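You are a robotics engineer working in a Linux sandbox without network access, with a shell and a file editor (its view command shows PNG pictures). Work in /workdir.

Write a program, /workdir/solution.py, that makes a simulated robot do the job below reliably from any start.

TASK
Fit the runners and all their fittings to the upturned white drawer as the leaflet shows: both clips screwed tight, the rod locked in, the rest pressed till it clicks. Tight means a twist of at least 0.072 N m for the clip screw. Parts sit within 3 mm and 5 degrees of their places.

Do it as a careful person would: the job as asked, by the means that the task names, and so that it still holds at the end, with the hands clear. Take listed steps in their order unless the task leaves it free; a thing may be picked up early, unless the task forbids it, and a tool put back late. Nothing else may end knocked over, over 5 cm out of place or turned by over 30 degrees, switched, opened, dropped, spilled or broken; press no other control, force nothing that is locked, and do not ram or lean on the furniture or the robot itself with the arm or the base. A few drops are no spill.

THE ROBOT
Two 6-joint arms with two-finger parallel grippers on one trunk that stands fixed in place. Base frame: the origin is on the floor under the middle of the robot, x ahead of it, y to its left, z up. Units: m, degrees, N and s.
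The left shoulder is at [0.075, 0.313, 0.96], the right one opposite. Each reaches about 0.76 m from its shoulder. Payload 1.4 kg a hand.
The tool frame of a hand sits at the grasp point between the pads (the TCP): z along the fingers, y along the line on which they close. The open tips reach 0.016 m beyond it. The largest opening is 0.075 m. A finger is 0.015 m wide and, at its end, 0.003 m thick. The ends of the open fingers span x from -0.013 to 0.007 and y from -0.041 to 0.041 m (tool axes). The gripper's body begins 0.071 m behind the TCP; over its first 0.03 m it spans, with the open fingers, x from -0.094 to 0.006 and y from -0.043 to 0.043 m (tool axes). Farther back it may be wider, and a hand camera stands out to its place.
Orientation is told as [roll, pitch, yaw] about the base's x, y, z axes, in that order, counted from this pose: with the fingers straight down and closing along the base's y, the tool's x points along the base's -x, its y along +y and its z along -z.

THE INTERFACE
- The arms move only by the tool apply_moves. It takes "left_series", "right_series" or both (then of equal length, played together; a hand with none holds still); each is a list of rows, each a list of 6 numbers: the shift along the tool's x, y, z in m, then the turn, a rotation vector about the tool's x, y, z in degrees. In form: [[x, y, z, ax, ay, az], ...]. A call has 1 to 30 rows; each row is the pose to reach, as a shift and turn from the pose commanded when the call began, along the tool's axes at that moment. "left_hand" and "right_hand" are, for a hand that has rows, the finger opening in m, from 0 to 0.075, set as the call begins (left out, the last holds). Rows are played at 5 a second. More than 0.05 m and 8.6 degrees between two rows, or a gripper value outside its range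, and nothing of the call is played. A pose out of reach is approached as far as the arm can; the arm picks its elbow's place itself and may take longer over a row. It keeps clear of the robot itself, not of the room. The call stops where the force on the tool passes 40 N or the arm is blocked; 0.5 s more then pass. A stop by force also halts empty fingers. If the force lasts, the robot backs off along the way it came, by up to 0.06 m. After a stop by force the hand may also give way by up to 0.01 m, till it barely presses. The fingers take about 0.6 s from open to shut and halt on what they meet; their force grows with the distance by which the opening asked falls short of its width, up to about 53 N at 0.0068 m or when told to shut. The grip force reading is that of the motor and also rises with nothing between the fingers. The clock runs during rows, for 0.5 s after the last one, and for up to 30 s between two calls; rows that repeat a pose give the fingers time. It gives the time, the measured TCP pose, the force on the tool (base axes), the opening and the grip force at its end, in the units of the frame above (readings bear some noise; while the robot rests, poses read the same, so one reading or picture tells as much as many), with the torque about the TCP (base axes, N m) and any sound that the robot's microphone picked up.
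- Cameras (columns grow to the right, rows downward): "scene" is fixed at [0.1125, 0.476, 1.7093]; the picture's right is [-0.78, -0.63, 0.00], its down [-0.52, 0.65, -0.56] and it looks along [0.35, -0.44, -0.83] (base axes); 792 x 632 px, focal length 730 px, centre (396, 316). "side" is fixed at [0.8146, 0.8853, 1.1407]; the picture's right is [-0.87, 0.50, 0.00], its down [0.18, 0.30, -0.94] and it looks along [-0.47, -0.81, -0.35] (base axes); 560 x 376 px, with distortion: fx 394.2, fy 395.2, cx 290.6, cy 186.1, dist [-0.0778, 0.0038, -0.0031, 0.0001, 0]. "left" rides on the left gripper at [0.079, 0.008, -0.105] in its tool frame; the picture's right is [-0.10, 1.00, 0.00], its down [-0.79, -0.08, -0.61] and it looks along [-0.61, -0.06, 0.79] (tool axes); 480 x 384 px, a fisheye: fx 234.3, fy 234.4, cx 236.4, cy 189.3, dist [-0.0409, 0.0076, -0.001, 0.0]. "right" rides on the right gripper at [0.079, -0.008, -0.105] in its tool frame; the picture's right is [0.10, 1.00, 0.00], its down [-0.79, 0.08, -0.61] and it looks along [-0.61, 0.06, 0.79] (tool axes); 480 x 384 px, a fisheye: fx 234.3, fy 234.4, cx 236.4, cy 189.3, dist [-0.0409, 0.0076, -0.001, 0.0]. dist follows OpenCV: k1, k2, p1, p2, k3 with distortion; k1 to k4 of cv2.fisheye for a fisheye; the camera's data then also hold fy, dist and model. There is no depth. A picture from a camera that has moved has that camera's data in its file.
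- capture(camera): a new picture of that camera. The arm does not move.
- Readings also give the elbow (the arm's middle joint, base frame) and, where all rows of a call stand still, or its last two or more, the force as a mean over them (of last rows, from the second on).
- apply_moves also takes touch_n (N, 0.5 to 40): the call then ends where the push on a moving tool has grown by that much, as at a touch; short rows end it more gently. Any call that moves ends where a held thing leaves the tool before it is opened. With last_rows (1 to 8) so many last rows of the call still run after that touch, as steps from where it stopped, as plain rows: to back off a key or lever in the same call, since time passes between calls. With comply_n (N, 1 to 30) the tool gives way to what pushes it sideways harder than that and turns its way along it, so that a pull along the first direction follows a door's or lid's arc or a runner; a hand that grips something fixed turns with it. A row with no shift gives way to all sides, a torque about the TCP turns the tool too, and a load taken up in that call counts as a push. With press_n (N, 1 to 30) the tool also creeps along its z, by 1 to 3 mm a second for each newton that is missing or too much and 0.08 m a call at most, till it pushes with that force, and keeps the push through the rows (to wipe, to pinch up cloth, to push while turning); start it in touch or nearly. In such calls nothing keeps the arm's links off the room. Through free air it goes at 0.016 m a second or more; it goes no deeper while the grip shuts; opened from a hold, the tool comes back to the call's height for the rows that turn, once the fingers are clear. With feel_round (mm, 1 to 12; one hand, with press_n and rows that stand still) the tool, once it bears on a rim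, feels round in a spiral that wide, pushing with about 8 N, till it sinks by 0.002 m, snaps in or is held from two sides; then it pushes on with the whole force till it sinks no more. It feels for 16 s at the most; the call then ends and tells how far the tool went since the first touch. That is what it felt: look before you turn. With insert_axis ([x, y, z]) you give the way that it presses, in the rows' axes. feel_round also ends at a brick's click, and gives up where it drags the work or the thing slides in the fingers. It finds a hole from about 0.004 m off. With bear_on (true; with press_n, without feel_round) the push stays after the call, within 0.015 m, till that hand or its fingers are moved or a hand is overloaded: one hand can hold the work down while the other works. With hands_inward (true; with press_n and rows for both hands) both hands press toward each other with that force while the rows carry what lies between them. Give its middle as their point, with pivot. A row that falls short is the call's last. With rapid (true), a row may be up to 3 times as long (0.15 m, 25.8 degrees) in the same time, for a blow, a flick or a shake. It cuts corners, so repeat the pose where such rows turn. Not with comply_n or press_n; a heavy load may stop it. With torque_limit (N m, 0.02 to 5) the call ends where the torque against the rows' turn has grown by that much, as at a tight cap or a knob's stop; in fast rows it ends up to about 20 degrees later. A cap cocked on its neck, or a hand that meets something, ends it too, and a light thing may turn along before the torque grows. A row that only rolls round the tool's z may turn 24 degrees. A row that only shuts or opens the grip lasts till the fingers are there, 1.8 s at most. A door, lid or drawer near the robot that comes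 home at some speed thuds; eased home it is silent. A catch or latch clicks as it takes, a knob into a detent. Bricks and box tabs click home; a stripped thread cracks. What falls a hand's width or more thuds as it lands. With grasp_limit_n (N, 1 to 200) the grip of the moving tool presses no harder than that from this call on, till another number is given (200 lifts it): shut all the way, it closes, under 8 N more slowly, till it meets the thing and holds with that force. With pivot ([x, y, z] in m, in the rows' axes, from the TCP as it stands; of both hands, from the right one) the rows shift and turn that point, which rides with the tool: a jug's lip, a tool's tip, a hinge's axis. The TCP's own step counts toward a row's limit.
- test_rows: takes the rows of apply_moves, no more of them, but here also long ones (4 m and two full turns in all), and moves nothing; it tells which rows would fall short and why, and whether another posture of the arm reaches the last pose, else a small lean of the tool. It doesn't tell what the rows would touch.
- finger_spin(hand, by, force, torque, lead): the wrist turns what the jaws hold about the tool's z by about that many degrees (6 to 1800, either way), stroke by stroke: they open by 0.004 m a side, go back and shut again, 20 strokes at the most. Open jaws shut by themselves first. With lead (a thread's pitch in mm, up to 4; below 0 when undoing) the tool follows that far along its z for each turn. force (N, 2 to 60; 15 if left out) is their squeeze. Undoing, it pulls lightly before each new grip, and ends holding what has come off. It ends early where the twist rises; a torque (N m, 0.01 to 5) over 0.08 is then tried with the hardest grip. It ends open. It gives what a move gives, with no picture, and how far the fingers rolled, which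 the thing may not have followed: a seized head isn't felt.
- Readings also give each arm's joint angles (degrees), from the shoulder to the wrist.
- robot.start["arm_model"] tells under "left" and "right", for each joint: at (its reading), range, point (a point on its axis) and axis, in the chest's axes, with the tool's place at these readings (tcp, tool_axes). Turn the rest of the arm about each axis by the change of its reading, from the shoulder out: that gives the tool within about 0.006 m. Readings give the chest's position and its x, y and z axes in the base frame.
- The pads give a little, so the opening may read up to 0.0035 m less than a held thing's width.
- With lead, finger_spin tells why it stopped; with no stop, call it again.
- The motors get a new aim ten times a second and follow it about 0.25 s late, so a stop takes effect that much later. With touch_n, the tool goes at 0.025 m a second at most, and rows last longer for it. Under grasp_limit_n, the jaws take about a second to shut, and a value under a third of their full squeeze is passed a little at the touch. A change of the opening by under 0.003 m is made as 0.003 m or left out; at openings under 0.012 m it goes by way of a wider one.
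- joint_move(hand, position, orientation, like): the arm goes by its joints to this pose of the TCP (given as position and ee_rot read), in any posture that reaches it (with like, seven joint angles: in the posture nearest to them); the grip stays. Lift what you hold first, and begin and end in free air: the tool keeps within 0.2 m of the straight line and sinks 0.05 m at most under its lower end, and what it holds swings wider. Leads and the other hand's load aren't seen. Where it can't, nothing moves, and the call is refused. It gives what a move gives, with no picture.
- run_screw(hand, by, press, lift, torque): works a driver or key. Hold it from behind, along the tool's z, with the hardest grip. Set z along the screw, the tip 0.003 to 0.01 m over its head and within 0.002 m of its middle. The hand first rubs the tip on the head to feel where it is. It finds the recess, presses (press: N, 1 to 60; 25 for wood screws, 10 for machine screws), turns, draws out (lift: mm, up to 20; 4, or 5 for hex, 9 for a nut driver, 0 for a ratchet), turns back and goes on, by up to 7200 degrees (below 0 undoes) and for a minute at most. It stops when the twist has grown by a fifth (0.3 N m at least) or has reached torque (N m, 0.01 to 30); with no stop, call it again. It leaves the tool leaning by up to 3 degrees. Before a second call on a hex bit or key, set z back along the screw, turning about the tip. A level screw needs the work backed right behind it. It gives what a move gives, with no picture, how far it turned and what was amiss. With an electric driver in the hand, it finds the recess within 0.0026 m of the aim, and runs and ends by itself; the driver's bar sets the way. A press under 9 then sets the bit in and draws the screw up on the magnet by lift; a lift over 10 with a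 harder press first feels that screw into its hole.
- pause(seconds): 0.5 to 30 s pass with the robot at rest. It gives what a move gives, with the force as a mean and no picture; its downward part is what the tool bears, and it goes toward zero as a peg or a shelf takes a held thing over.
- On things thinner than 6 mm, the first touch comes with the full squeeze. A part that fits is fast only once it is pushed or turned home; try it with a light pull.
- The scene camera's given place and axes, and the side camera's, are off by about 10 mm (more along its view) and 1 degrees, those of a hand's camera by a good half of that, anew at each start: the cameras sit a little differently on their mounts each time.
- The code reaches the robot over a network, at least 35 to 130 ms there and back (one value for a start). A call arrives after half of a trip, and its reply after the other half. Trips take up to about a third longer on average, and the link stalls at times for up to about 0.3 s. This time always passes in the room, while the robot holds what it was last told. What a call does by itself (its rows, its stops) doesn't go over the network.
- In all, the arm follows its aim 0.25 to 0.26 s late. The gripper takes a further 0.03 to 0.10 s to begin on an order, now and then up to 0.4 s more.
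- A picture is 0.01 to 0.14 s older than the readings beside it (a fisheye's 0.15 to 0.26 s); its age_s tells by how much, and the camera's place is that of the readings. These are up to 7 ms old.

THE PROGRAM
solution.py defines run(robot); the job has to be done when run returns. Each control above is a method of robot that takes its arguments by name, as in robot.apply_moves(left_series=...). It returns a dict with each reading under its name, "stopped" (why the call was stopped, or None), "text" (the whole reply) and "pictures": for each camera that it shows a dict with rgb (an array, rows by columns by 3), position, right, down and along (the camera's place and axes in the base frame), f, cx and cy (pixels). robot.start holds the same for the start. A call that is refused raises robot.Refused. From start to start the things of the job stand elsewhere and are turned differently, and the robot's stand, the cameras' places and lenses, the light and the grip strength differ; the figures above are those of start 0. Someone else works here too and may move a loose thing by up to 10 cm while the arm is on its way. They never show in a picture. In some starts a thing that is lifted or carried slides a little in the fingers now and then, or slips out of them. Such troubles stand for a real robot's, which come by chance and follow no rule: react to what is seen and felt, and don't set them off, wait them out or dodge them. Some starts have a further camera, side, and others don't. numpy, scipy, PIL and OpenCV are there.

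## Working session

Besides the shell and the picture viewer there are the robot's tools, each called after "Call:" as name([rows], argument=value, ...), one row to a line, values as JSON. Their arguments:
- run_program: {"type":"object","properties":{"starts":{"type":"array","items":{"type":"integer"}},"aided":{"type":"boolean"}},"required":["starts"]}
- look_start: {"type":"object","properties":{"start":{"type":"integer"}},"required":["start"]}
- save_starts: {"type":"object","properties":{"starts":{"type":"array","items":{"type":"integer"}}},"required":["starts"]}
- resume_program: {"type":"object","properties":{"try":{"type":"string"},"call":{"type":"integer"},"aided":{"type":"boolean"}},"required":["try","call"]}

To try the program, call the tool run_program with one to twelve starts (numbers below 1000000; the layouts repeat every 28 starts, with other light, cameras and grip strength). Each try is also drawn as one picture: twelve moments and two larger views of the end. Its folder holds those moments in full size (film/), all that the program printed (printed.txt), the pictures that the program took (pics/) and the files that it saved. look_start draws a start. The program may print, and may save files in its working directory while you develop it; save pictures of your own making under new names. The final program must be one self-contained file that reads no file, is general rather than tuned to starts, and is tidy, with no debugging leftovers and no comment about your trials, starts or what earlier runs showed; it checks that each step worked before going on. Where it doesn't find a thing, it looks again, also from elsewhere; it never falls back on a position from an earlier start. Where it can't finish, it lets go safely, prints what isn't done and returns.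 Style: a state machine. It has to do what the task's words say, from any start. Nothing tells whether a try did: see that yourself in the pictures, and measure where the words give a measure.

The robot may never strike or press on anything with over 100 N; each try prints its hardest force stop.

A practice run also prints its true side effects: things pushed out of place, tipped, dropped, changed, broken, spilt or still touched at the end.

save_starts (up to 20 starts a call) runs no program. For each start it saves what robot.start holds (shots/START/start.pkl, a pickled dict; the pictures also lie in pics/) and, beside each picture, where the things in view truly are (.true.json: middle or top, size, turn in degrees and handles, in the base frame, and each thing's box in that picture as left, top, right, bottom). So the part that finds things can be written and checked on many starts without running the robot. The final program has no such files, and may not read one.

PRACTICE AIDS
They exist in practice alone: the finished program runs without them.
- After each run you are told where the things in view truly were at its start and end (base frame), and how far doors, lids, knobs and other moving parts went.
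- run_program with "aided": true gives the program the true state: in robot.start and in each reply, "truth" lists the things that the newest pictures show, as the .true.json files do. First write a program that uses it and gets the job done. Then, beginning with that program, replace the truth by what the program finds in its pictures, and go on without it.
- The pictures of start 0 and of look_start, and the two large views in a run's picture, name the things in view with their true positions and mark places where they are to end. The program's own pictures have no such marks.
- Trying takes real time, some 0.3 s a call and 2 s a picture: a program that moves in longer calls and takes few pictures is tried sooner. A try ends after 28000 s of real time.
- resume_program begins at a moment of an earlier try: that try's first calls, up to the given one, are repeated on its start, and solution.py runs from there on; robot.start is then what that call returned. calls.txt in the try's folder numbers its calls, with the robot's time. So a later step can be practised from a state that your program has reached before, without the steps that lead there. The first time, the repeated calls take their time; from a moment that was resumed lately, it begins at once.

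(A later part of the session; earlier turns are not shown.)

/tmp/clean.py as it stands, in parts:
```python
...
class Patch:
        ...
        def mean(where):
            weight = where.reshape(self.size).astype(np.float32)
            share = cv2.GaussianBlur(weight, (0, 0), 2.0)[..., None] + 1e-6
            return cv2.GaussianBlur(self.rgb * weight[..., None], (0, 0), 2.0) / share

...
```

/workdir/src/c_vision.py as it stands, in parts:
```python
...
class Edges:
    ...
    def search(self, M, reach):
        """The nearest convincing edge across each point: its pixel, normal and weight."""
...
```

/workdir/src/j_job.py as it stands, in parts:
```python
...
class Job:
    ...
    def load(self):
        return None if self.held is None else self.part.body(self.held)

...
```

Call:
run_program(starts=[634,635,636,637,638,639,640,641,642,643,644,645])

```text
start 634: the program ran to its end; ended at 2090 s after 991 calls; force stops 0; side effects: none; picture: runs/043_start634/film.png
truly, at the start (base frame, m): left locking clip middle [0.388, 0.32, 0.741], turned -90.0 degrees; right locking clip middle [0.388, -0.25, 0.741], turned -90.0 degrees; pinion rod middle [0.503, 0.43, 0.756], turned 0.0 degrees; clip screw middle [0.368, 0.38, 0.739], turned -90.0 degrees; release lever middle [0.472, 0.32, 0.743], turned -90.0 degrees; height wheel middle [0.345, 0.507, 0.728], turned 127.0 degrees; left runner middle [0.503, 0.247, 0.754], turned -90.0 degrees; end buffer middle [0.692, 0.424, 0.728], turned 139.0 degrees; soft close damper middle [0.694, 0.341, 0.728], turned 148.0 degrees; white rod bearing middle [0.543, 0.365, 0.746], turned -90.0 degrees; rod lock middle [0.608, 0.365, 0.74], turned -90.0 degrees; release lever middle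 [0.699, -0.332, 0.727], turned 149.0 degrees; height wheel middle [0.513, -0.404, 0.729], turned 91.0 degrees; right runner middle [0.503, -0.177, 0.754], turned -90.0 degrees; end buffer middle [0.478, -0.31, 0.741], turned -90.0 degrees; soft close damper middle [0.568, -0.24, 0.743], turned -90.0 degrees
truly, at the end (base frame, m): left locking clip middle [0.414, 0.113, 0.808], turned -90.0 degrees; right locking clip middle [0.415, -0.031, 0.808], turned -90.0 degrees; pinion rod middle [0.601, 0.041, 0.839], turned -90.0 degrees; clip screw middle [0.402, 0.113, 0.81], turned -152.0 degrees; release lever middle [0.427, 0.099, 0.823], turned -89.0 degrees; height wheel middle [0.426, 0.125, 0.819], turned 59.0 degrees; left runner middle [0.507, 0.156, 0.821], turned -90.0 degrees; end buffer middle [0.407, 0.155, 0.831], turned -85.0 degrees; soft close damper middle [0.502, 0.156, 0.832], turned -89.0 degrees; white rod bearing middle [0.601, 0.156, 0.835], turned -89.0 degrees; rod lock middle [0.601, 0.156, 0.851], turned -90.0 degrees; clip screw middle [0.403, -0.031, 0.81], turned -14.0 degrees; release lever middle [0.428, -0.017, 0.823], turned -89.0 degrees; height wheel middle [0.427, -0.043, 0.819], turned -93.0 degrees; right runner middle [0.508, -0.072, 0.821], turned -90.0 degrees; end buffer middle [0.408, -0.073, 0.831], turned -90.0 degrees
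All parts are fitted.

start 635: the program ran to its end; ended at 1640 s after 741 calls; force stops 0; side effects: none; picture: runs/043_start635/film.png
truly, at the start (base frame, m): left locking clip middle [0.338, 0.37, 0.741], turned -90.0 degrees; right locking clip middle [0.338, -0.2, 0.741], turned -90.0 degrees; pinion rod middle [0.453, 0.48, 0.756], turned 0.0 degrees; clip screw middle [0.318, 0.43, 0.739], turned -90.0 degrees; release lever middle [0.422, 0.37, 0.743], turned -90.0 degrees; height wheel middle [0.373, 0.43, 0.739], turned -90.0 degrees; left runner middle [0.453, 0.297, 0.754], turned -90.0 degrees; end buffer middle [0.428, 0.528, 0.728], turned -83.0 degrees; soft close damper middle [0.519, 0.36, 0.743], turned -90.0 degrees; white rod bearing middle [0.387, 0.535, 0.731], turned 71.0 degrees; rod lock middle [0.643, 0.448, 0.727], turned -177.0 degrees; clip screw middle [0.318, -0.26, 0.739], turned -90.0 degrees; release lever middle [0.422, -0.2, 0.743], turned -90.0 degrees; height wheel middle [0.373, -0.26, 0.739], turned -90.0 degrees; right runner middle [0.453, -0.127, 0.754], turned -90.0 degrees; end buffer middle [0.477, -0.358, 0.728], turned -9.0 degrees
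truly, at the end (base frame, m): left locking clip middle [0.365, 0.157, 0.808], turned -90.0 degrees; right locking clip middle [0.364, 0.013, 0.808], turned -90.0 degrees; pinion rod middle [0.552, 0.084, 0.839], turned -90.0 degrees; clip screw middle [0.353, 0.157, 0.81], turned -51.0 degrees; release lever middle [0.378, 0.143, 0.823], turned -89.0 degrees; height wheel middle [0.377, 0.169, 0.819], turned -29.0 degrees; left runner middle [0.458, 0.199, 0.821], turned -90.0 degrees; end buffer middle [0.358, 0.198, 0.831], turned 153.0 degrees; soft close damper middle [0.453, 0.199, 0.832], turned -90.0 degrees; white rod bearing middle [0.552, 0.199, 0.835], turned 90.0 degrees; rod lock middle [0.552, 0.199, 0.851], turned -90.0 degrees; clip screw middle [0.352, 0.013, 0.81], turned -166.0 degrees; release lever middle [0.377, 0.027, 0.823], turned -90.0 degrees; height wheel middle [0.376, 0.001, 0.819], turned 75.0 degrees; right runner middle [0.457, -0.029, 0.821], turned -90.0 degrees; end buffer middle [0.357, -0.029, 0.831], turned -167.0 degrees
All parts are fitted.

start 636: the program ran to its end; ended at 2050 s after 926 calls; force stops 0; side effects: none; picture: runs/043_start636/film.png
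truly, at the start (base frame, m): left locking clip middle [0.238, 0.27, 0.741], turned -90.0 degrees; right locking clip middle [0.534, -0.32, 0.738], turned 95.0 degrees; pinion rod middle [0.353, 0.38, 0.756], turned 0.0 degrees; clip screw middle [0.392, 0.471, 0.723], turned -154.0 degrees; release lever middle [0.314, 0.433, 0.727], turned -85.0 degrees; height wheel middle [0.273, 0.33, 0.739], turned -90.0 degrees; left runner middle [0.353, 0.197, 0.754], turned -90.0 degrees; end buffer middle [0.414, 0.433, 0.728], turned 51.0 degrees; soft close damper middle [0.419, 0.26, 0.743], turned -90.0 degrees; white rod bearing middle [0.546, 0.177, 0.731], turned -80.0 degrees; rod lock middle [0.458, 0.315, 0.74], turned -90.0 degrees; clip screw middle [0.218, -0.36, 0.739], turned -90.0 degrees; release lever middle [0.322, -0.3, 0.743], turned -90.0 degrees; height wheel middle [0.273, -0.36, 0.739], turned -90.0 degrees; right runner middle [0.353, -0.227, 0.754], turned -90.0 degrees; end buffer middle [0.328, -0.36, 0.741], turned -90.0 degrees
truly, at the end (base frame, m): left locking clip middle [0.265, 0.058, 0.808], turned -90.0 degrees; right locking clip middle [0.265, -0.087, 0.808], turned -90.0 degrees; pinion rod middle [0.452, -0.013, 0.839], turned -90.0 degrees; clip screw middle [0.253, 0.058, 0.81], turned 3.0 degrees; release lever middle [0.278, 0.044, 0.823], turned -89.0 degrees; height wheel middle [0.277, 0.07, 0.819], turned 120.0 degrees; left runner middle [0.358, 0.099, 0.821], turned -90.0 degrees; end buffer middle [0.258, 0.099, 0.831], turned -6.0 degrees; soft close damper middle [0.354, 0.099, 0.832], turned -90.0 degrees; white rod bearing middle [0.452, 0.1, 0.835], turned 91.0 degrees; rod lock middle [0.452, 0.1, 0.851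], turned -90.0 degrees; clip screw middle [0.253, -0.086, 0.81], turned -50.0 degrees; release lever middle [0.278, -0.073, 0.823], turned -90.0 degrees; height wheel middle [0.277, -0.099, 0.819], turned -59.0 degrees; right runner middle [0.358, -0.128, 0.821], turned -90.0 degrees; end buffer middle [0.258, -0.129, 0.831], turned 0.0 degrees
All parts are fitted.

start 637: the program ran to its end; ended at 3973 s after 1887 calls; force stops 0; side effects: none; picture: runs/043_start637/film.png
truly, at the start (base frame, m): left locking clip middle [0.438, 0.22, 0.741], turned -90.0 degrees; right locking clip middle [0.438, -0.35, 0.741], turned -90.0 degrees; pinion rod middle [0.553, 0.33, 0.756], turned 0.0 degrees; clip screw middle [0.418, 0.28, 0.739], turned -90.0 degrees; release lever middle [0.522, 0.22, 0.743], turned -90.0 degrees; height wheel middle [0.396, 0.373, 0.73], turned 25.0 degrees; left runner middle [0.553, 0.147, 0.754], turned -90.0 degrees; end buffer middle [0.739, 0.128, 0.728], turned 23.0 degrees; soft close damper middle [0.619, 0.21, 0.743], turned -90.0 degrees; white rod bearing middle [0.534, 0.384, 0.731], turned -38.0 degrees; rod lock middle [0.658, 0.265, 0.74], turned -90.0 degrees; release lever middle [0.416, -0.505, 0.727], turned -112.0 degrees; height wheel middle [0.369, -0.45, 0.731], turned 50.0 degrees; right runner middle [0.553, -0.277, 0.754], turned -90.0 degrees; end buffer middle [0.528, -0.41, 0.741], turned -90.0 degrees; soft close damper middle [0.748, -0.168, 0.728], turned 142.0 degrees
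truly, at the end (base frame, m): left locking clip middle [0.448, -0.009, 0.808], turned -92.0 degrees; right locking clip middle [0.445, -0.152, 0.808], turned -92.0 degrees; pinion rod middle [0.633, -0.085, 0.839], turned 89.0 degrees; release lever middle [0.461, -0.023, 0.823], turned -91.0 degrees; height wheel middle [0.461, 0.003, 0.819], turned -140.0 degrees; left runner middle [0.543, 0.031, 0.821], turned -91.0 degrees; end buffer middle [0.443, 0.033, 0.831], turned 81.0 degrees; soft close damper middle [0.538, 0.031, 0.832], turned -91.0 degrees; white rod bearing middle [0.637, 0.028, 0.835], turned 88.0 degrees; rod lock middle [0.637, 0.028, 0.851], turned -92.0 degrees; release lever middle [0.458, -0.139, 0.823], turned -92.0 degrees; height wheel middle [0.456, -0.165, 0.819], turned 24.0 degrees; right runner middle [0.537, -0.197, 0.821], turned -91.0 degrees; end buffer middle [0.437, -0.195, 0.831], turned -61.0 degrees; soft close damper middle [0.532, -0.197, 0.832], turned -91.0 degrees; black rod bearing middle [0.631, -0.199, 0.835], turned -91.0 degrees
All parts are fitted.

start 638: the program ran to its end; ended at 2037 s after 965 calls; force stops 0; side effects: none; picture: runs/043_start638/film.png
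truly, at the start (base frame, m): left locking clip middle [0.288, 0.22, 0.741], turned -90.0 degrees; right locking clip middle [0.288, -0.35, 0.741], turned -90.0 degrees; pinion rod middle [0.403, 0.33, 0.756], turned 0.0 degrees; clip screw middle [0.268, 0.28, 0.739], turned -90.0 degrees; release lever middle [0.372, 0.22, 0.743], turned -90.0 degrees; height wheel middle [0.438, 0.38, 0.731], turned 179.0 degrees; left runner middle [0.403, 0.147, 0.754], turned -90.0 degrees; end buffer middle [0.216, 0.257, 0.728], turned -117.0 degrees; soft close damper middle [0.469, 0.21, 0.743], turned -90.0 degrees; white rod bearing middle [0.597, 0.001, 0.731], turned 129.0 degrees; rod lock middle [0.508, 0.265, 0.74], turned -90.0 degrees; clip screw middle [0.268, -0.41, 0.739], turned -90.0 degrees; release lever middle [0.372, -0.35, 0.743], turned -90.0 degrees; height wheel middle [0.218, -0.332, 0.728], turned -17.0 degrees; right runner middle [0.403, -0.277, 0.754], turned -90.0 degrees; end buffer middle [0.216, -0.372, 0.728], turned 15.0 degrees
truly, at the end (base frame, m): left locking clip middle [0.32, 0.002, 0.808], turned -90.0 degrees; right locking clip middle [0.319, -0.143, 0.808], turned -90.0 degrees; pinion rod middle [0.506, -0.071, 0.839], turned -90.0 degrees; clip screw middle [0.308, 0.001, 0.81], turned 137.0 degrees; release lever middle [0.333, -0.012, 0.823], turned -90.0 degrees; height wheel middle [0.332, 0.014, 0.819], turned -177.0 degrees; left runner middle [0.413, 0.043, 0.821], turned -90.0 degrees; end buffer middle [0.313, 0.043, 0.831], turned 82.0 degrees; soft close damper middle [0.408, 0.043, 0.832], turned -90.0 degrees; white rod bearing middle [0.507, 0.042, 0.835], turned 90.0 degrees; rod lock middle [0.507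, 0.042, 0.851], turned -90.0 degrees; clip screw middle [0.307, -0.143, 0.81], turned -169.0 degrees; release lever middle [0.332, -0.129, 0.823], turned -90.0 degrees; height wheel middle [0.331, -0.155, 0.819], turned -116.0 degrees; right runner middle [0.412, -0.185, 0.821], turned -90.0 degrees; end buffer middle [0.312, -0.184, 0.831], turned -99.0 degrees
All parts are fitted.

start 639: the program ran to its end; ended at 4590 s after 2387 calls; force stops 2, the hardest at 40 N; side effects: none; picture: runs/043_start639/film.png
truly, at the start (base frame, m): left locking clip middle [0.388, 0.32, 0.741], turned -90.0 degrees; right locking clip middle [0.388, -0.25, 0.741], turned -90.0 degrees; pinion rod middle [0.503, 0.43, 0.756], turned 0.0 degrees; clip screw middle [0.368, 0.38, 0.739], turned -90.0 degrees; release lever middle [0.695, 0.362, 0.727], turned 163.0 degrees; height wheel middle [0.423, 0.38, 0.739], turned -90.0 degrees; left runner middle [0.503, 0.247, 0.754], turned -90.0 degrees; end buffer middle [0.473, 0.479, 0.728], turned -158.0 degrees; soft close damper middle [0.569, 0.31, 0.743], turned -90.0 degrees; white rod bearing middle [0.543, 0.365, 0.746], turned -90.0 degrees; rod lock middle [0.608, 0.365, 0.74], turned -90.0 degrees; clip screw middle [0.368, -0.31, 0.739], turned -90.0 degrees; release lever middle [0.472, -0.25, 0.743], turned -90.0 degrees; height wheel middle [0.688, -0.208, 0.728], turned -129.0 degrees; right runner middle [0.503, -0.177, 0.754], turned -90.0 degrees; end buffer middle [0.315, -0.08, 0.728], turned 130.0 degrees
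truly, at the end (base frame, m): left locking clip middle [0.407, 0.102, 0.808], turned -91.0 degrees; right locking clip middle [0.405, -0.043, 0.808], turned -90.0 degrees; pinion rod middle [0.501, 0.425, 0.756], turned -1.0 degrees; release lever middle [0.42, 0.087, 0.823], turned -90.0 degrees; height wheel middle [0.419, 0.113, 0.819], turned 105.0 degrees; left runner middle [0.5, 0.143, 0.821], turned -90.0 degrees; end buffer middle [0.4, 0.119, 0.827], turned -101.0 degrees; soft close damper middle [0.495, 0.143, 0.832], turned -90.0 degrees; white rod bearing middle [0.537, 0.359, 0.746], turned -90.0 degrees; rod lock middle [0.602, 0.358, 0.74], turned -90.0 degrees; release lever middle [0.418, -0.029, 0.823], turned -90.0 degrees; height wheel middle [0.417, -0.055, 0.819], turned -165.0 degrees; right runner middle [0.498, -0.085, 0.821], turned -90.0 degrees; end buffer middle [0.468, 0.006, 0.813], turned 99.0 degrees; soft close damper middle [0.558, -0.247, 0.743], turned -91.0 degrees; black rod bearing middle [0.408, -0.269, 0.749], turned 145.0 degrees
grasp was broken off: Trouble()
recover was broken off: Trouble()
recover was broken off: Trouble()
Not fitted: left buffer, right damper, right buffer, right bearing, left bearing, rod, right lock, left lock

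start 640: the program ran to its end; ended at 2060 s after 945 calls; force stops 0; side effects: none; picture: runs/043_start640/film.png
truly, at the start (base frame, m): left locking clip middle [0.388, 0.32, 0.741], turned -90.0 degrees; right locking clip middle [0.388, -0.25, 0.741], turned -90.0 degrees; pinion rod middle [0.503, 0.43, 0.756], turned 0.0 degrees; clip screw middle [0.368, 0.38, 0.739], turned -90.0 degrees; release lever middle [0.472, 0.32, 0.743], turned -90.0 degrees; height wheel middle [0.423, 0.38, 0.739], turned -90.0 degrees; left runner middle [0.503, 0.247, 0.754], turned -90.0 degrees; end buffer middle [0.428, 0.493, 0.728], turned -152.0 degrees; soft close damper middle [0.569, 0.31, 0.743], turned -90.0 degrees; white rod bearing middle [0.564, 0.49, 0.731], turned -66.0 degrees; rod lock middle [0.608, 0.365, 0.74], turned -90.0 degrees; release lever middle [0.312, -0.317, 0.727], turned -16.0 degrees; height wheel middle [0.423, -0.31, 0.739], turned -90.0 degrees; right runner middle [0.503, -0.177, 0.754], turned -90.0 degrees; end buffer middle [0.316, -0.351, 0.731], turned 142.0 degrees; soft close damper middle [0.696, -0.208, 0.728], turned -156.0 degrees
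truly, at the end (base frame, m): left locking clip middle [0.417, 0.104, 0.808], turned -90.0 degrees; right locking clip middle [0.417, -0.041, 0.808], turned -90.0 degrees; pinion rod middle [0.603, 0.033, 0.839], turned -90.0 degrees; clip screw middle [0.404, 0.104, 0.81], turned -91.0 degrees; release lever middle [0.43, 0.09, 0.823], turned -90.0 degrees; height wheel middle [0.429, 0.116, 0.819], turned 105.0 degrees; left runner middle [0.509, 0.146, 0.821], turned -90.0 degrees; end buffer middle [0.409, 0.145, 0.831], turned -172.0 degrees; soft close damper middle [0.505, 0.146, 0.832], turned -89.0 degrees; white rod bearing middle [0.603, 0.146, 0.835], turned 90.0 degrees; rod lock middle [0.603, 0.146, 0.851], turned -90.0 degrees; clip screw middle [0.405, -0.04, 0.81], turned -171.0 degrees; release lever middle [0.43, -0.027, 0.823], turned -90.0 degrees; height wheel middle [0.429, -0.053, 0.819], turned -105.0 degrees; right runner middle [0.51, -0.082, 0.821], turned -90.0 degrees; end buffer middle [0.41, -0.082, 0.831], turned -87.0 degrees
All parts are fitted.

start 641: the program ran to its end; ended at 1945 s after 897 calls; force stops 0; side effects: none; picture: runs/043_start641/film.png
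truly, at the start (base frame, m): left locking clip middle [0.338, 0.32, 0.741], turned -90.0 degrees; right locking clip middle [0.338, -0.25, 0.741], turned -90.0 degrees; pinion rod middle [0.453, 0.431, 0.756], turned 0.0 degrees; clip screw middle [0.318, 0.38, 0.739], turned -90.0 degrees; release lever middle [0.422, 0.32, 0.743], turned -90.0 degrees; height wheel middle [0.373, 0.38, 0.739], turned -90.0 degrees; left runner middle [0.453, 0.247, 0.754], turned -90.0 degrees; end buffer middle [0.375, 0.476, 0.728], turned 89.0 degrees; soft close damper middle [0.518, 0.31, 0.743], turned -90.0 degrees; white rod bearing middle [0.539, 0.488, 0.731], turned 98.0 degrees; rod lock middle [0.558, 0.365, 0.74], turned -90.0 degrees; clip screw middle [0.318, -0.31, 0.739], turned -90.0 degrees; release lever middle [0.422, -0.25, 0.743], turned -90.0 degrees; height wheel middle [0.269, -0.297, 0.729], turned 82.0 degrees; right runner middle [0.453, -0.177, 0.754], turned -90.0 degrees; end buffer middle [0.428, -0.31, 0.741], turned -90.0 degrees
truly, at the end (base frame, m): left locking clip middle [0.368, 0.102, 0.808], turned -90.0 degrees; right locking clip middle [0.368, -0.041, 0.808], turned -90.0 degrees; pinion rod middle [0.555, 0.032, 0.839], turned -90.0 degrees; clip screw middle [0.356, 0.102, 0.81], turned -112.0 degrees; release lever middle [0.381, 0.088, 0.823], turned -90.0 degrees; height wheel middle [0.38, 0.114, 0.819], turned -75.0 degrees; left runner middle [0.46, 0.145, 0.821], turned -89.0 degrees; end buffer middle [0.36, 0.144, 0.831], turned 100.0 degrees; soft close damper middle [0.456, 0.145, 0.832], turned -90.0 degrees; white rod bearing middle [0.554, 0.146, 0.835], turned 91.0 degrees; rod lock middle [0.554, 0.146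, 0.851], turned -90.0 degrees; clip screw middle [0.357, -0.042, 0.81], turned -129.0 degrees; release lever middle [0.381, -0.027, 0.823], turned -90.0 degrees; height wheel middle [0.38, -0.053, 0.819], turned -19.0 degrees; right runner middle [0.462, -0.083, 0.821], turned -90.0 degrees; end buffer middle [0.362, -0.084, 0.831], turned -26.0 degrees
All parts are fitted.

start 642: the program ran to its end; ended at 1960 s after 858 calls; force stops 0; side effects: none; picture: runs/043_start642/film.png
truly, at the start (base frame, m): left locking clip middle [0.388, 0.32, 0.741], turned -90.0 degrees; right locking clip middle [0.388, -0.25, 0.741], turned -90.0 degrees; pinion rod middle [0.503, 0.431, 0.756], turned 0.0 degrees; clip screw middle [0.368, 0.38, 0.739], turned -90.0 degrees; release lever middle [0.472, 0.32, 0.743], turned -90.0 degrees; height wheel middle [0.414, 0.473, 0.729], turned -46.0 degrees; left runner middle [0.503, 0.247, 0.754], turned -90.0 degrees; end buffer middle [0.696, 0.347, 0.728], turned 55.0 degrees; soft close damper middle [0.568, 0.31, 0.743], turned -90.0 degrees; white rod bearing middle [0.548, 0.484, 0.731], turned 174.0 degrees; rod lock middle [0.608, 0.365, 0.74], turned -90.0 degrees; clip screw middle [0.368, -0.31, 0.739], turned -90.0 degrees; release lever middle [0.472, -0.25, 0.743], turned -90.0 degrees; height wheel middle [0.32, -0.336, 0.729], turned 98.0 degrees; right runner middle [0.503, -0.177, 0.754], turned -90.0 degrees; end buffer middle [0.709, -0.244, 0.728], turned 69.0 degrees
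truly, at the end (base frame, m): left locking clip middle [0.414, 0.107, 0.808], turned -90.0 degrees; right locking clip middle [0.414, -0.037, 0.808], turned -91.0 degrees; pinion rod middle [0.601, 0.037, 0.839], turned -90.0 degrees; release lever middle [0.427, 0.093, 0.823], turned -90.0 degrees; height wheel middle [0.426, 0.119, 0.819], turned -66.0 degrees; left runner middle [0.507, 0.149, 0.821], turned -90.0 degrees; end buffer middle [0.407, 0.148, 0.831], turned -162.0 degrees; soft close damper middle [0.503, 0.149, 0.832], turned -90.0 degrees; white rod bearing middle [0.601, 0.149, 0.835], turned 90.0 degrees; rod lock middle [0.601, 0.149, 0.851], turned -90.0 degrees; release lever middle [0.427, -0.023, 0.823], turned -90.0 degrees; height wheel middle [0.426, -0.049, 0.819], turned 41.0 degrees; right runner middle [0.507, -0.079, 0.821], turned -90.0 degrees; end buffer middle [0.407, -0.079, 0.831], turned 96.0 degrees; soft close damper middle [0.503, -0.079, 0.832], turned -90.0 degrees; black rod bearing middle [0.601, -0.079, 0.835], turned -90.0 degrees
All parts are fitted.

start 643: the program ran to its end; ended at 1667 s after 783 calls; force stops 0; side effects: none; picture: runs/043_start643/film.png
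truly, at the start (base frame, m): left locking clip middle [0.288, 0.32, 0.741], turned -90.0 degrees; right locking clip middle [0.288, -0.25, 0.741], turned -90.0 degrees; pinion rod middle [0.403, 0.43, 0.756], turned 0.0 degrees; clip screw middle [0.268, 0.38, 0.739], turned -90.0 degrees; release lever middle [0.372, 0.32, 0.743], turned -90.0 degrees; height wheel middle [0.323, 0.38, 0.739], turned -90.0 degrees; left runner middle [0.403, 0.247, 0.754], turned -90.0 degrees; end buffer middle [0.378, 0.38, 0.741], turned -90.0 degrees; soft close damper middle [0.469, 0.31, 0.743], turned -90.0 degrees; white rod bearing middle [0.24, 0.48, 0.731], turned -172.0 degrees; rod lock middle [0.508, 0.365, 0.74], turned -90.0 degrees; clip screw middle [0.268, -0.31, 0.739], turned -90.0 degrees; release lever middle [0.387, -0.406, 0.727], turned -122.0 degrees; height wheel middle [0.593, -0.185, 0.731], turned -90.0 degrees; right runner middle [0.403, -0.177, 0.754], turned -90.0 degrees; end buffer middle [0.213, -0.222, 0.728], turned -9.0 degrees
truly, at the end (base frame, m): left locking clip middle [0.317, 0.105, 0.808], turned -90.0 degrees; right locking clip middle [0.316, -0.039, 0.808], turned -90.0 degrees; pinion rod middle [0.503, 0.034, 0.839], turned -90.0 degrees; clip screw middle [0.304, 0.105, 0.81], turned 152.0 degrees; release lever middle [0.33, 0.091, 0.823], turned -89.0 degrees; height wheel middle [0.329, 0.117, 0.819], turned -89.0 degrees; left runner middle [0.409, 0.147, 0.821], turned -90.0 degrees; end buffer middle [0.309, 0.146, 0.831], turned 16.0 degrees; soft close damper middle [0.405, 0.147, 0.832], turned -90.0 degrees; white rod bearing middle [0.503, 0.147, 0.835], turned 90.0 degrees; rod lock middle [0.503, 0.147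, 0.851], turned 90.0 degrees; clip screw middle [0.304, -0.039, 0.81], turned -166.0 degrees; release lever middle [0.329, -0.025, 0.823], turned -90.0 degrees; height wheel middle [0.328, -0.051, 0.819], turned 79.0 degrees; right runner middle [0.409, -0.081, 0.821], turned -90.0 degrees; end buffer middle [0.309, -0.081, 0.831], turned -116.0 degrees
All parts are fitted.

start 644: the program ran to its end; ended at 2622 s after 1285 calls; force stops 0; side effects: none; picture: runs/043_start644/film.png
truly, at the start (base frame, m): left locking clip middle [0.388, 0.34, 0.741], turned -90.0 degrees; right locking clip middle [0.388, -0.23, 0.741], turned -90.0 degrees; pinion rod middle [0.503, 0.451, 0.756], turned 0.0 degrees; clip screw middle [0.368, 0.4, 0.739], turned -90.0 degrees; release lever middle [0.7, 0.24, 0.727], turned -86.0 degrees; height wheel middle [0.423, 0.4, 0.739], turned -90.0 degrees; left runner middle [0.503, 0.267, 0.754], turned -90.0 degrees; end buffer middle [0.691, 0.403, 0.728], turned 44.0 degrees; soft close damper middle [0.568, 0.33, 0.743], turned -90.0 degrees; white rod bearing middle [0.701, 0.15, 0.731], turned -22.0 degrees; rod lock middle [0.608, 0.385, 0.74], turned -90.0 degrees; release lever middle [0.472, -0.23, 0.743], turned -90.0 degrees; height wheel middle [0.423, -0.29, 0.739], turned -90.0 degrees; right runner middle [0.503, -0.157, 0.754], turned -90.0 degrees; end buffer middle [0.696, -0.283, 0.728], turned -33.0 degrees; soft close damper middle [0.568, -0.22, 0.743], turned -90.0 degrees
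truly, at the end (base frame, m): left locking clip middle [0.419, 0.119, 0.808], turned -88.0 degrees; right locking clip middle [0.423, -0.025, 0.808], turned -89.0 degrees; pinion rod middle [0.607, 0.052, 0.839], turned -88.0 degrees; clip screw middle [0.407, 0.119, 0.81], turned 139.0 degrees; release lever middle [0.432, 0.105, 0.823], turned -88.0 degrees; height wheel middle [0.431, 0.131, 0.819], turned 106.0 degrees; left runner middle [0.51, 0.164, 0.821], turned -88.0 degrees; end buffer middle [0.411, 0.16, 0.831], turned -85.0 degrees; soft close damper middle [0.506, 0.163, 0.832], turned -88.0 degrees; white rod bearing middle [0.604, 0.167, 0.835], turned 92.0 degrees; rod lock middle [0.604, 0.167, 0.851], turned -88.0 degrees; release lever middle [0.436, -0.011, 0.823], turned -89.0 degrees; height wheel middle [0.435, -0.037, 0.819], turned 76.0 degrees; right runner middle [0.517, -0.064, 0.821], turned -88.0 degrees; end buffer middle [0.417, -0.067, 0.831], turned -102.0 degrees; soft close damper middle [0.513, -0.064, 0.832], turned -88.0 degrees
All parts are fitted.

start 645: the program ran to its end; ended at 3571 s after 1696 calls; force stops 0; side effects: none; picture: runs/043_start645/film.png
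truly, at the start (base frame, m): left locking clip middle [0.388, 0.22, 0.741], turned -90.0 degrees; right locking clip middle [0.388, -0.35, 0.741], turned -90.0 degrees; pinion rod middle [0.503, 0.33, 0.756], turned 0.0 degrees; clip screw middle [0.368, 0.28, 0.739], turned -90.0 degrees; release lever middle [0.692, 0.131, 0.727], turned -10.0 degrees; height wheel middle [0.553, 0.381, 0.731], turned 175.0 degrees; left runner middle [0.503, 0.147, 0.754], turned -90.0 degrees; end buffer middle [0.316, 0.209, 0.728], turned -178.0 degrees; soft close damper middle [0.569, 0.21, 0.743], turned -90.0 degrees; white rod bearing middle [0.543, 0.265, 0.746], turned -90.0 degrees; rod lock middle [0.608, 0.265, 0.74], turned -90.0 degrees; release lever middle [0.687, -0.373, 0.727], turned -20.0 degrees; height wheel middle [0.423, -0.41, 0.739], turned -90.0 degrees; right runner middle [0.503, -0.277, 0.754], turned -90.0 degrees; end buffer middle [0.69, -0.217, 0.728], turned -108.0 degrees; soft close damper middle [0.568, -0.34, 0.743], turned -90.0 degrees
truly, at the end (base frame, m): left locking clip middle [0.413, -0.002, 0.808], turned -90.0 degrees; right locking clip middle [0.413, -0.145, 0.808], turned -90.0 degrees; pinion rod middle [0.599, -0.072, 0.839], turned 90.0 degrees; clip screw middle [0.4, -0.002, 0.81], turned -177.0 degrees; release lever middle [0.426, -0.015, 0.823], turned -90.0 degrees; height wheel middle [0.424, 0.011, 0.819], turned -174.0 degrees; left runner middle [0.505, 0.041, 0.821], turned -90.0 degrees; end buffer middle [0.405, 0.04, 0.831], turned 89.0 degrees; soft close damper middle [0.5, 0.041, 0.832], turned -90.0 degrees; white rod bearing middle [0.599, 0.042, 0.835], turned -89.0 degrees; rod lock middle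 [0.599, 0.042, 0.851], turned -89.0 degrees; release lever middle [0.426, -0.131, 0.823], turned -90.0 degrees; height wheel middle [0.425, -0.157, 0.819], turned -89.0 degrees; right runner middle [0.506, -0.187, 0.821], turned -90.0 degrees; end buffer middle [0.406, -0.187, 0.831], turned 174.0 degrees; soft close damper middle [0.502, -0.187, 0.832], turned -89.0 degrees
All parts are fitted.
```

View /workdir/runs/043_start639/film.png

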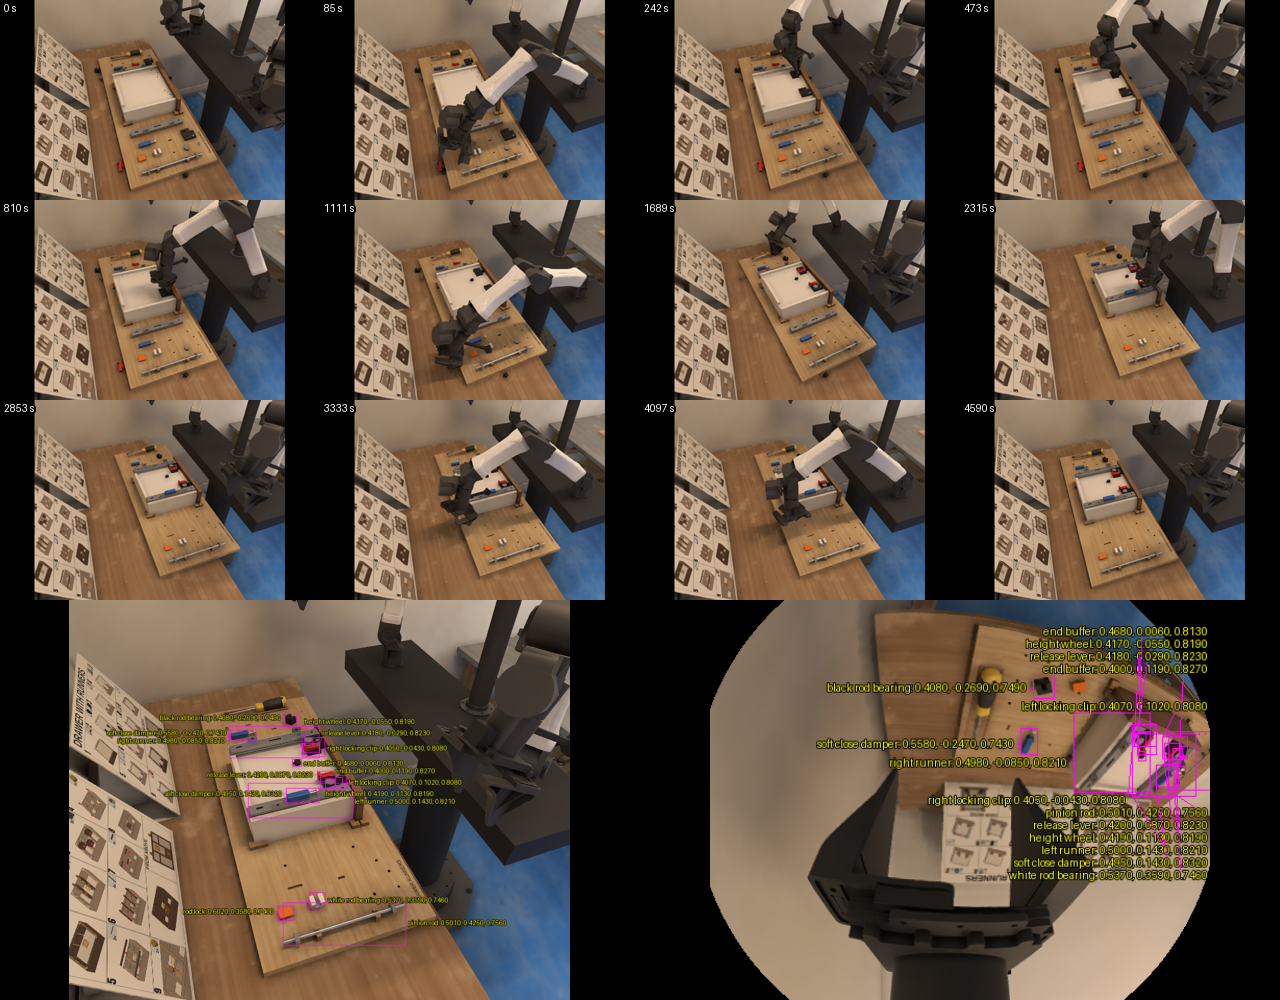

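```bash
cd /workdir; ls runs/043_start639 runs/043_start639/film; ls runs/043_start639/pics | wc -l; ls runs/043_start639/pics | tail -4; tail -3 runs/043_start639/calls.txt; python -c "
from PIL import Image;import glob
for f in sorted(glob.glob('runs/043_start639/film/*'))[-3:]+['runs/043_start639/film.png']: print(f,Image.open(f).size if f.endswith(('png','jpg')) else '')"
```

```text
runs/043_start639:
calls.txt
film
film.png
pics
printed.txt
solution.py

runs/043_start639/film:
00_0s.png
01_85s.png
02_242s.png
03_473s.png
04_810s.png
05_1111s.png
06_1689s.png
07_2315s.png
08_2853s.png
09_3333s.png
10_4097s.png
11_4590s.png
1618
992_right.json
992_right.png
994_right.json
994_right.png
2385 4585.8 s apply_moves
2386 4585.9 s capture
2387 4590.1 s apply_moves
runs/043_start639/film/09_3333s.png (640, 400)
runs/043_start639/film/10_4097s.png (640, 400)
runs/043_start639/film/11_4590s.png (640, 400)
runs/043_start639/film.png (1280, 1000)
```

```bash
cd /workdir; cat > /tmp/m.py <<'E'
import glob,re,json,cv2,numpy as np
S=[634,635,636,637,638,640,641,642,643,644,645]
ims=[]
for s in S:
    d=f'runs/043_start{s}/pics/'
    L=sorted(glob.glob(d+'*_right.png'),key=lambda f:int(re.search(r'(\d+)_right',f)[1]))
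    # last right-hand picture taken over the drawer's far right corner
    T=[(f,json.load(open(f[:-3]+'json'))) for f in L[-40:]]
    print(s,[(re.search(r'(\d+)_right',f)[1],np.round(j['position'],2).tolist()) for f,j in T[-4:]])
    ims.append((s,T))
import pickle;pickle.dump(ims,open('/tmp/ims.pk','wb'))
E
python /tmp/m.py; python - <<'E'
import cv2,numpy as np
S=[634,635,636,637,638,640,641,642,643,644,645]
for k,part in enumerate((S[:4],S[4:8],S[8:])):
    rows=[]
    for s in part:
        im=cv2.imread(f'/workdir/runs/043_start{s}/film.png')[600:1000,60:1220].copy();cv2.putText(im,str(s),(520,30),0,0.9,(0,255,0),2);rows.append(im)
    cv2.imwrite(f'/workdir/v/end{k}.png',np.vstack(rows))
E
```

```text
634 [('1008', [0.34, -0.37, 0.91]), ('1027', [0.44, -0.29, 0.97]), ('1030', [0.5, -0.25, 0.95]), ('1032', [0.56, -0.23, 0.97])]
635 [('752', [0.43, -0.26, 0.81]), ('755', [0.42, -0.04, 0.93]), ('759', [0.43, -0.04, 0.92]), ('764', [0.43, -0.05, 0.94])]
636 [('956', [0.46, -0.27, 0.87]), ('959', [0.47, -0.22, 0.98]), ('963', [0.47, -0.22, 0.97]), ('968', [0.47, -0.22, 0.99])]
637 [('1945', [0.37, -0.48, 0.89]), ('1962', [0.48, -0.4, 0.98]), ('1964', [0.56, -0.31, 0.97]), ('1966', [0.56, -0.37, 0.97])]
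638 [('976', [0.27, -0.47, 0.8]), ('1000', [0.37, -0.4, 0.97]), ('1002', [0.41, -0.34, 0.94]), ('1004', [0.45, -0.37, 0.96])]
640 [('1005', [0.44, -0.29, 0.97]), ('1007', [0.44, -0.29, 0.97]), ('1009', [0.46, -0.25, 0.95]), ('1011', [0.53, -0.26, 0.96])]
641 [('934', [0.31, -0.38, 0.8]), ('958', [0.47, -0.29, 0.97]), ('960', [0.48, -0.23, 0.95]), ('962', [0.51, -0.25, 0.96])]
642 [('887', [0.48, -0.3, 0.82]), ('895', [0.48, -0.3, 0.81]), ('898', [0.47, -0.09, 0.93]), ('904', [0.47, -0.09, 0.95])]
643 [('820', [0.27, -0.38, 0.8]), ('843', [0.35, -0.26, 0.96]), ('845', [0.45, -0.2, 0.96]), ('847', [0.48, -0.23, 0.97])]
644 [('1288', [0.45, -0.27, 0.98]), ('1290', [0.45, -0.27, 0.98]), ('1292', [0.53, -0.18, 0.98]), ('1294', [0.58, -0.22, 0.98])]
645 [('1749', [0.3, -0.48, 0.8]), ('1770', [0.46, -0.41, 0.98]), ('1772', [0.51, -0.34, 0.96]), ('1774', [0.52, -0.36, 0.97])]
```

View /workdir/v/end0.png

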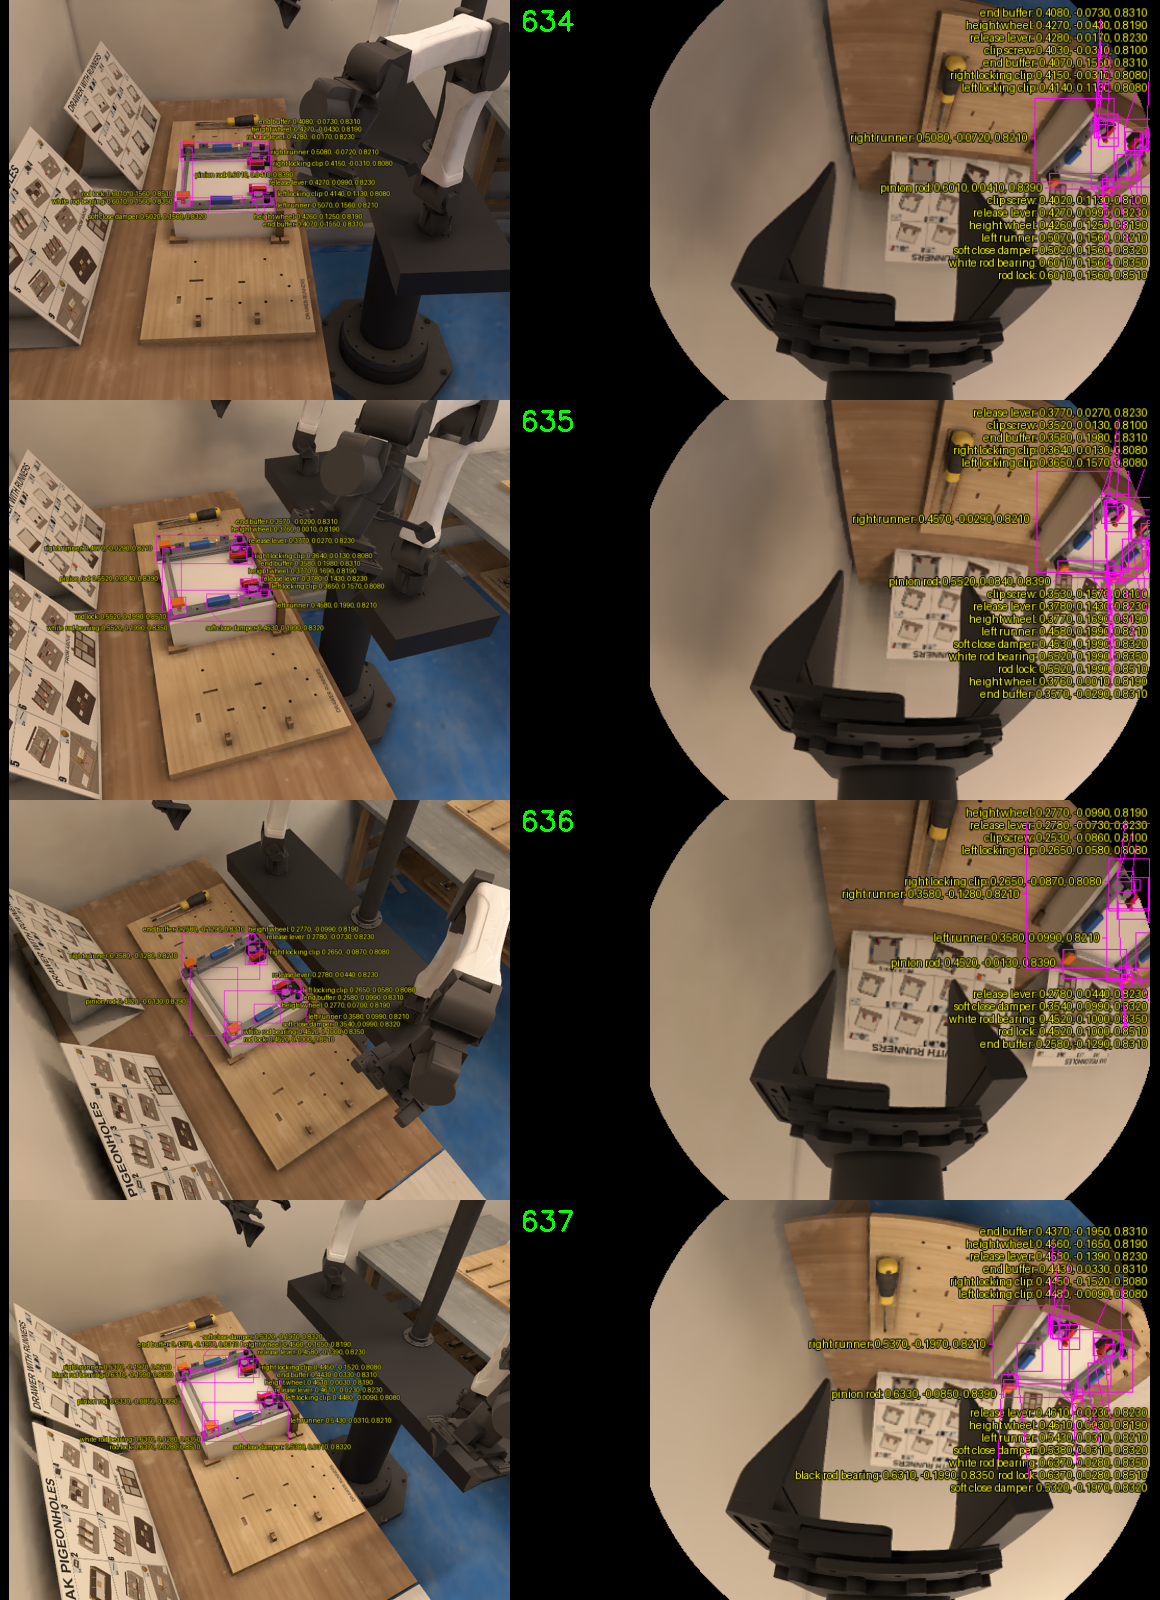

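```bash
cd /workdir; cat > /tmp/m2.py <<'E'
import glob,re,json,cv2,numpy as np
S=[634,635,636,637,638,640,641,642,643,644,645]
tiles=[]
for s in S:
    d=f'runs/043_start{s}/pics/'
    L=sorted(glob.glob(d+'*_right.png'),key=lambda f:int(re.search(r'(\d+)_right',f)[1]))
    for f in L[::-1]:
        im=cv2.imread(f);h=cv2.cvtColor(im,cv2.COLOR_BGR2HSV)
        m=(h[...,0]>5)&(h[...,0]<17)&(h[...,1]>185)&(h[...,2]>120);m[:90]=0;m[:,:150]=0;m[:,330:]=0
        j=json.load(open(f[:-3]+'json'))
        if m.sum()>500 and j['position'][2]>0.86: break
    y,x=np.argwhere(m).mean(0).astype(int);x=np.clip(x,110,370);y=np.clip(y,100,284)
    t=cv2.resize(im[y-100:y+100,x-110:x+110],None,fx=1.8,fy=1.8,interpolation=cv2.INTER_CUBIC)
    t=(255*(t/255.)**0.75).astype(np.uint8);cv2.putText(t,f"{s} #{f.split('/')[-1][:-10]}",(4,18),0,0.6,(0,255,0),2);tiles.append(t)
tiles.append(0*t)
cv2.imwrite('v/a.png',np.vstack([np.hstack(tiles[i:i+4]) for i in (0,4,8)]))
E
python /tmp/m2.py
```

```text
(no output)
```

View /workdir/v/a.png

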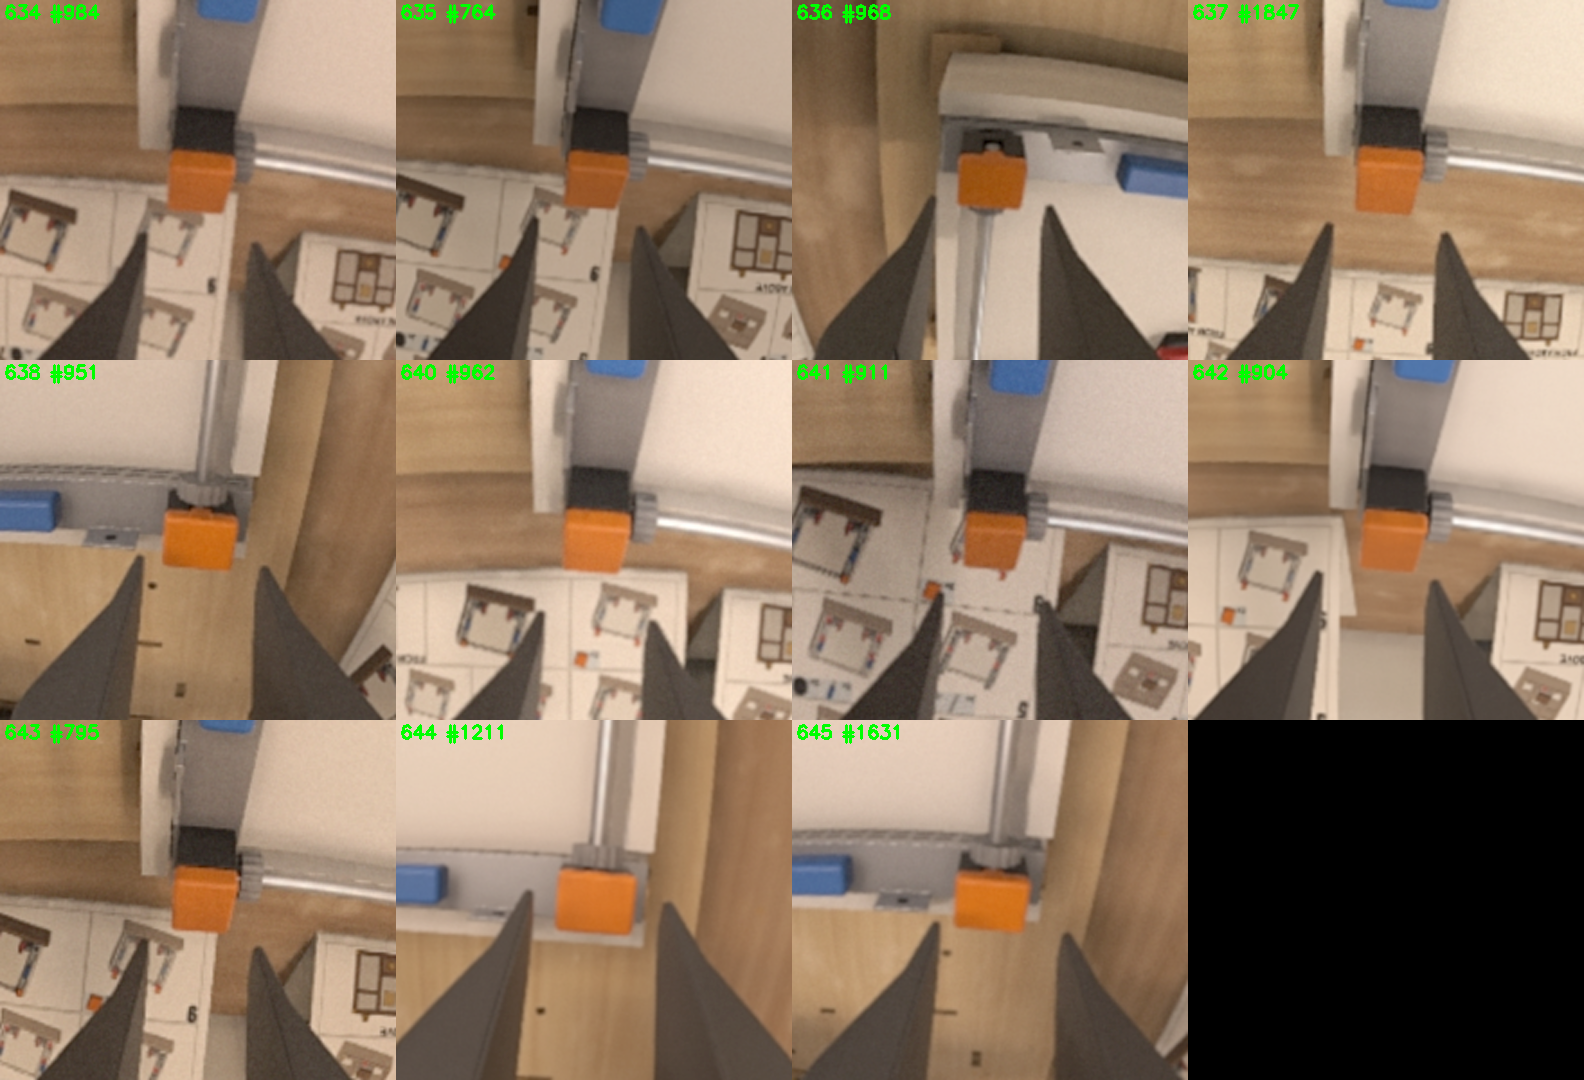

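```bash
cd /workdir; awk '$2>2180 && $2<2420 && $4=="capture"{printf "%s:%s ",$1,$2}' runs/043_start639/calls.txt; echo; cat runs/043_start639/pics/$(ls runs/043_start639/pics | grep _left.json | sort -n | sed -n 200p) | head -c 600; echo; cat > /tmp/m3.py <<'E'
import glob,re,json,cv2,numpy as np,sys
run,t0,t1,step=sys.argv[1],float(sys.argv[2]),float(sys.argv[3]),int(sys.argv[4])
d=f'runs/{run}/'
caps=[float(l.split()[1]) for l in open(d+'calls.txt') if 'capture' in l]
L=sorted(glob.glob(d+'pics/*.png'),key=lambda f:int(re.search(r'(\d+)_[a-z]+.png',f)[1]))
L=[f for f in L if int(re.search(r'(\d+)_[a-z]+.png',f)[1])>0];print(len(L),len(caps))
T=[]
for f,t in zip(L,caps):
    if t0<t<t1:
        im=cv2.resize(cv2.imread(f)[40:340,60:420],None,fx=0.72,fy=0.72);im=(255*(im/255.)**0.7).astype(np.uint8);cv2.putText(im,f'{t:.0f} {f.split("/")[-1][:-4]}',(3,14),0,0.5,(0,255,0),1);T.append(im)
T=T[::step][:30];T+=[0*T[0]]*(-len(T)%6)
cv2.imwrite('v/a.png',np.vstack([np.hstack(T[i:i+6]) for i in range(0,len(T),6)]))
E
python /tmp/m3.py 043_start639 2240 2460 1; python - <<'E'
import cv2,numpy as np
cv2.imwrite('/workdir/v/b.png',np.vstack([cv2.imread(f'/workdir/runs/043_start{s}/film.png')[:600] for s in (637,645)]))
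E
```

```text
1070:2193.5 1072:2196.3 1076:2203.8 1079:2209.4 1087:2227.5 1089:2234.5 1093:2242.0 1096:2249.9 1101:2261.0 1110:2284.0 1113:2288.5 1115:2290.2 1117:2293.0 1119:2295.0 1121:2299.1 1123:2301.8 1125:2305.9 1127:2311.2 1135:2326.8 1137:2330.5 1139:2333.4 1141:2337.2 1143:2340.8 1145:2343.2 1147:2345.3 1149:2347.5 1151:2351.5 1153:2354.7 1155:2356.7 1157:2358.8 1159:2362.0 1161:2364.9 1163:2367.9 1165:2370.3 1167:2375.1 1169:2378.5 1171:2381.3 1173:2385.7 1175:2390.1 1177:2395.3 1179:2399.3 1181:2404.0 1183:2408.1 1186:2414.9 1188:2417.3 1190:2419.7 
{"position": [0.5595, 0.2055, 0.9374], "right": [-0.9386, -0.1406, -0.3149], "down": [-0.22, 0.9473, 0.2327], "along": [0.2656, 0.2877, -0.9202], "f": 234.3, "cx": 236.4, "cy": 189.3, "fy": 234.4, "dist": [-0.0409, 0.0076, -0.001, 0.0], "model": "fisheye", "age_s": 0.186}
805 805
```

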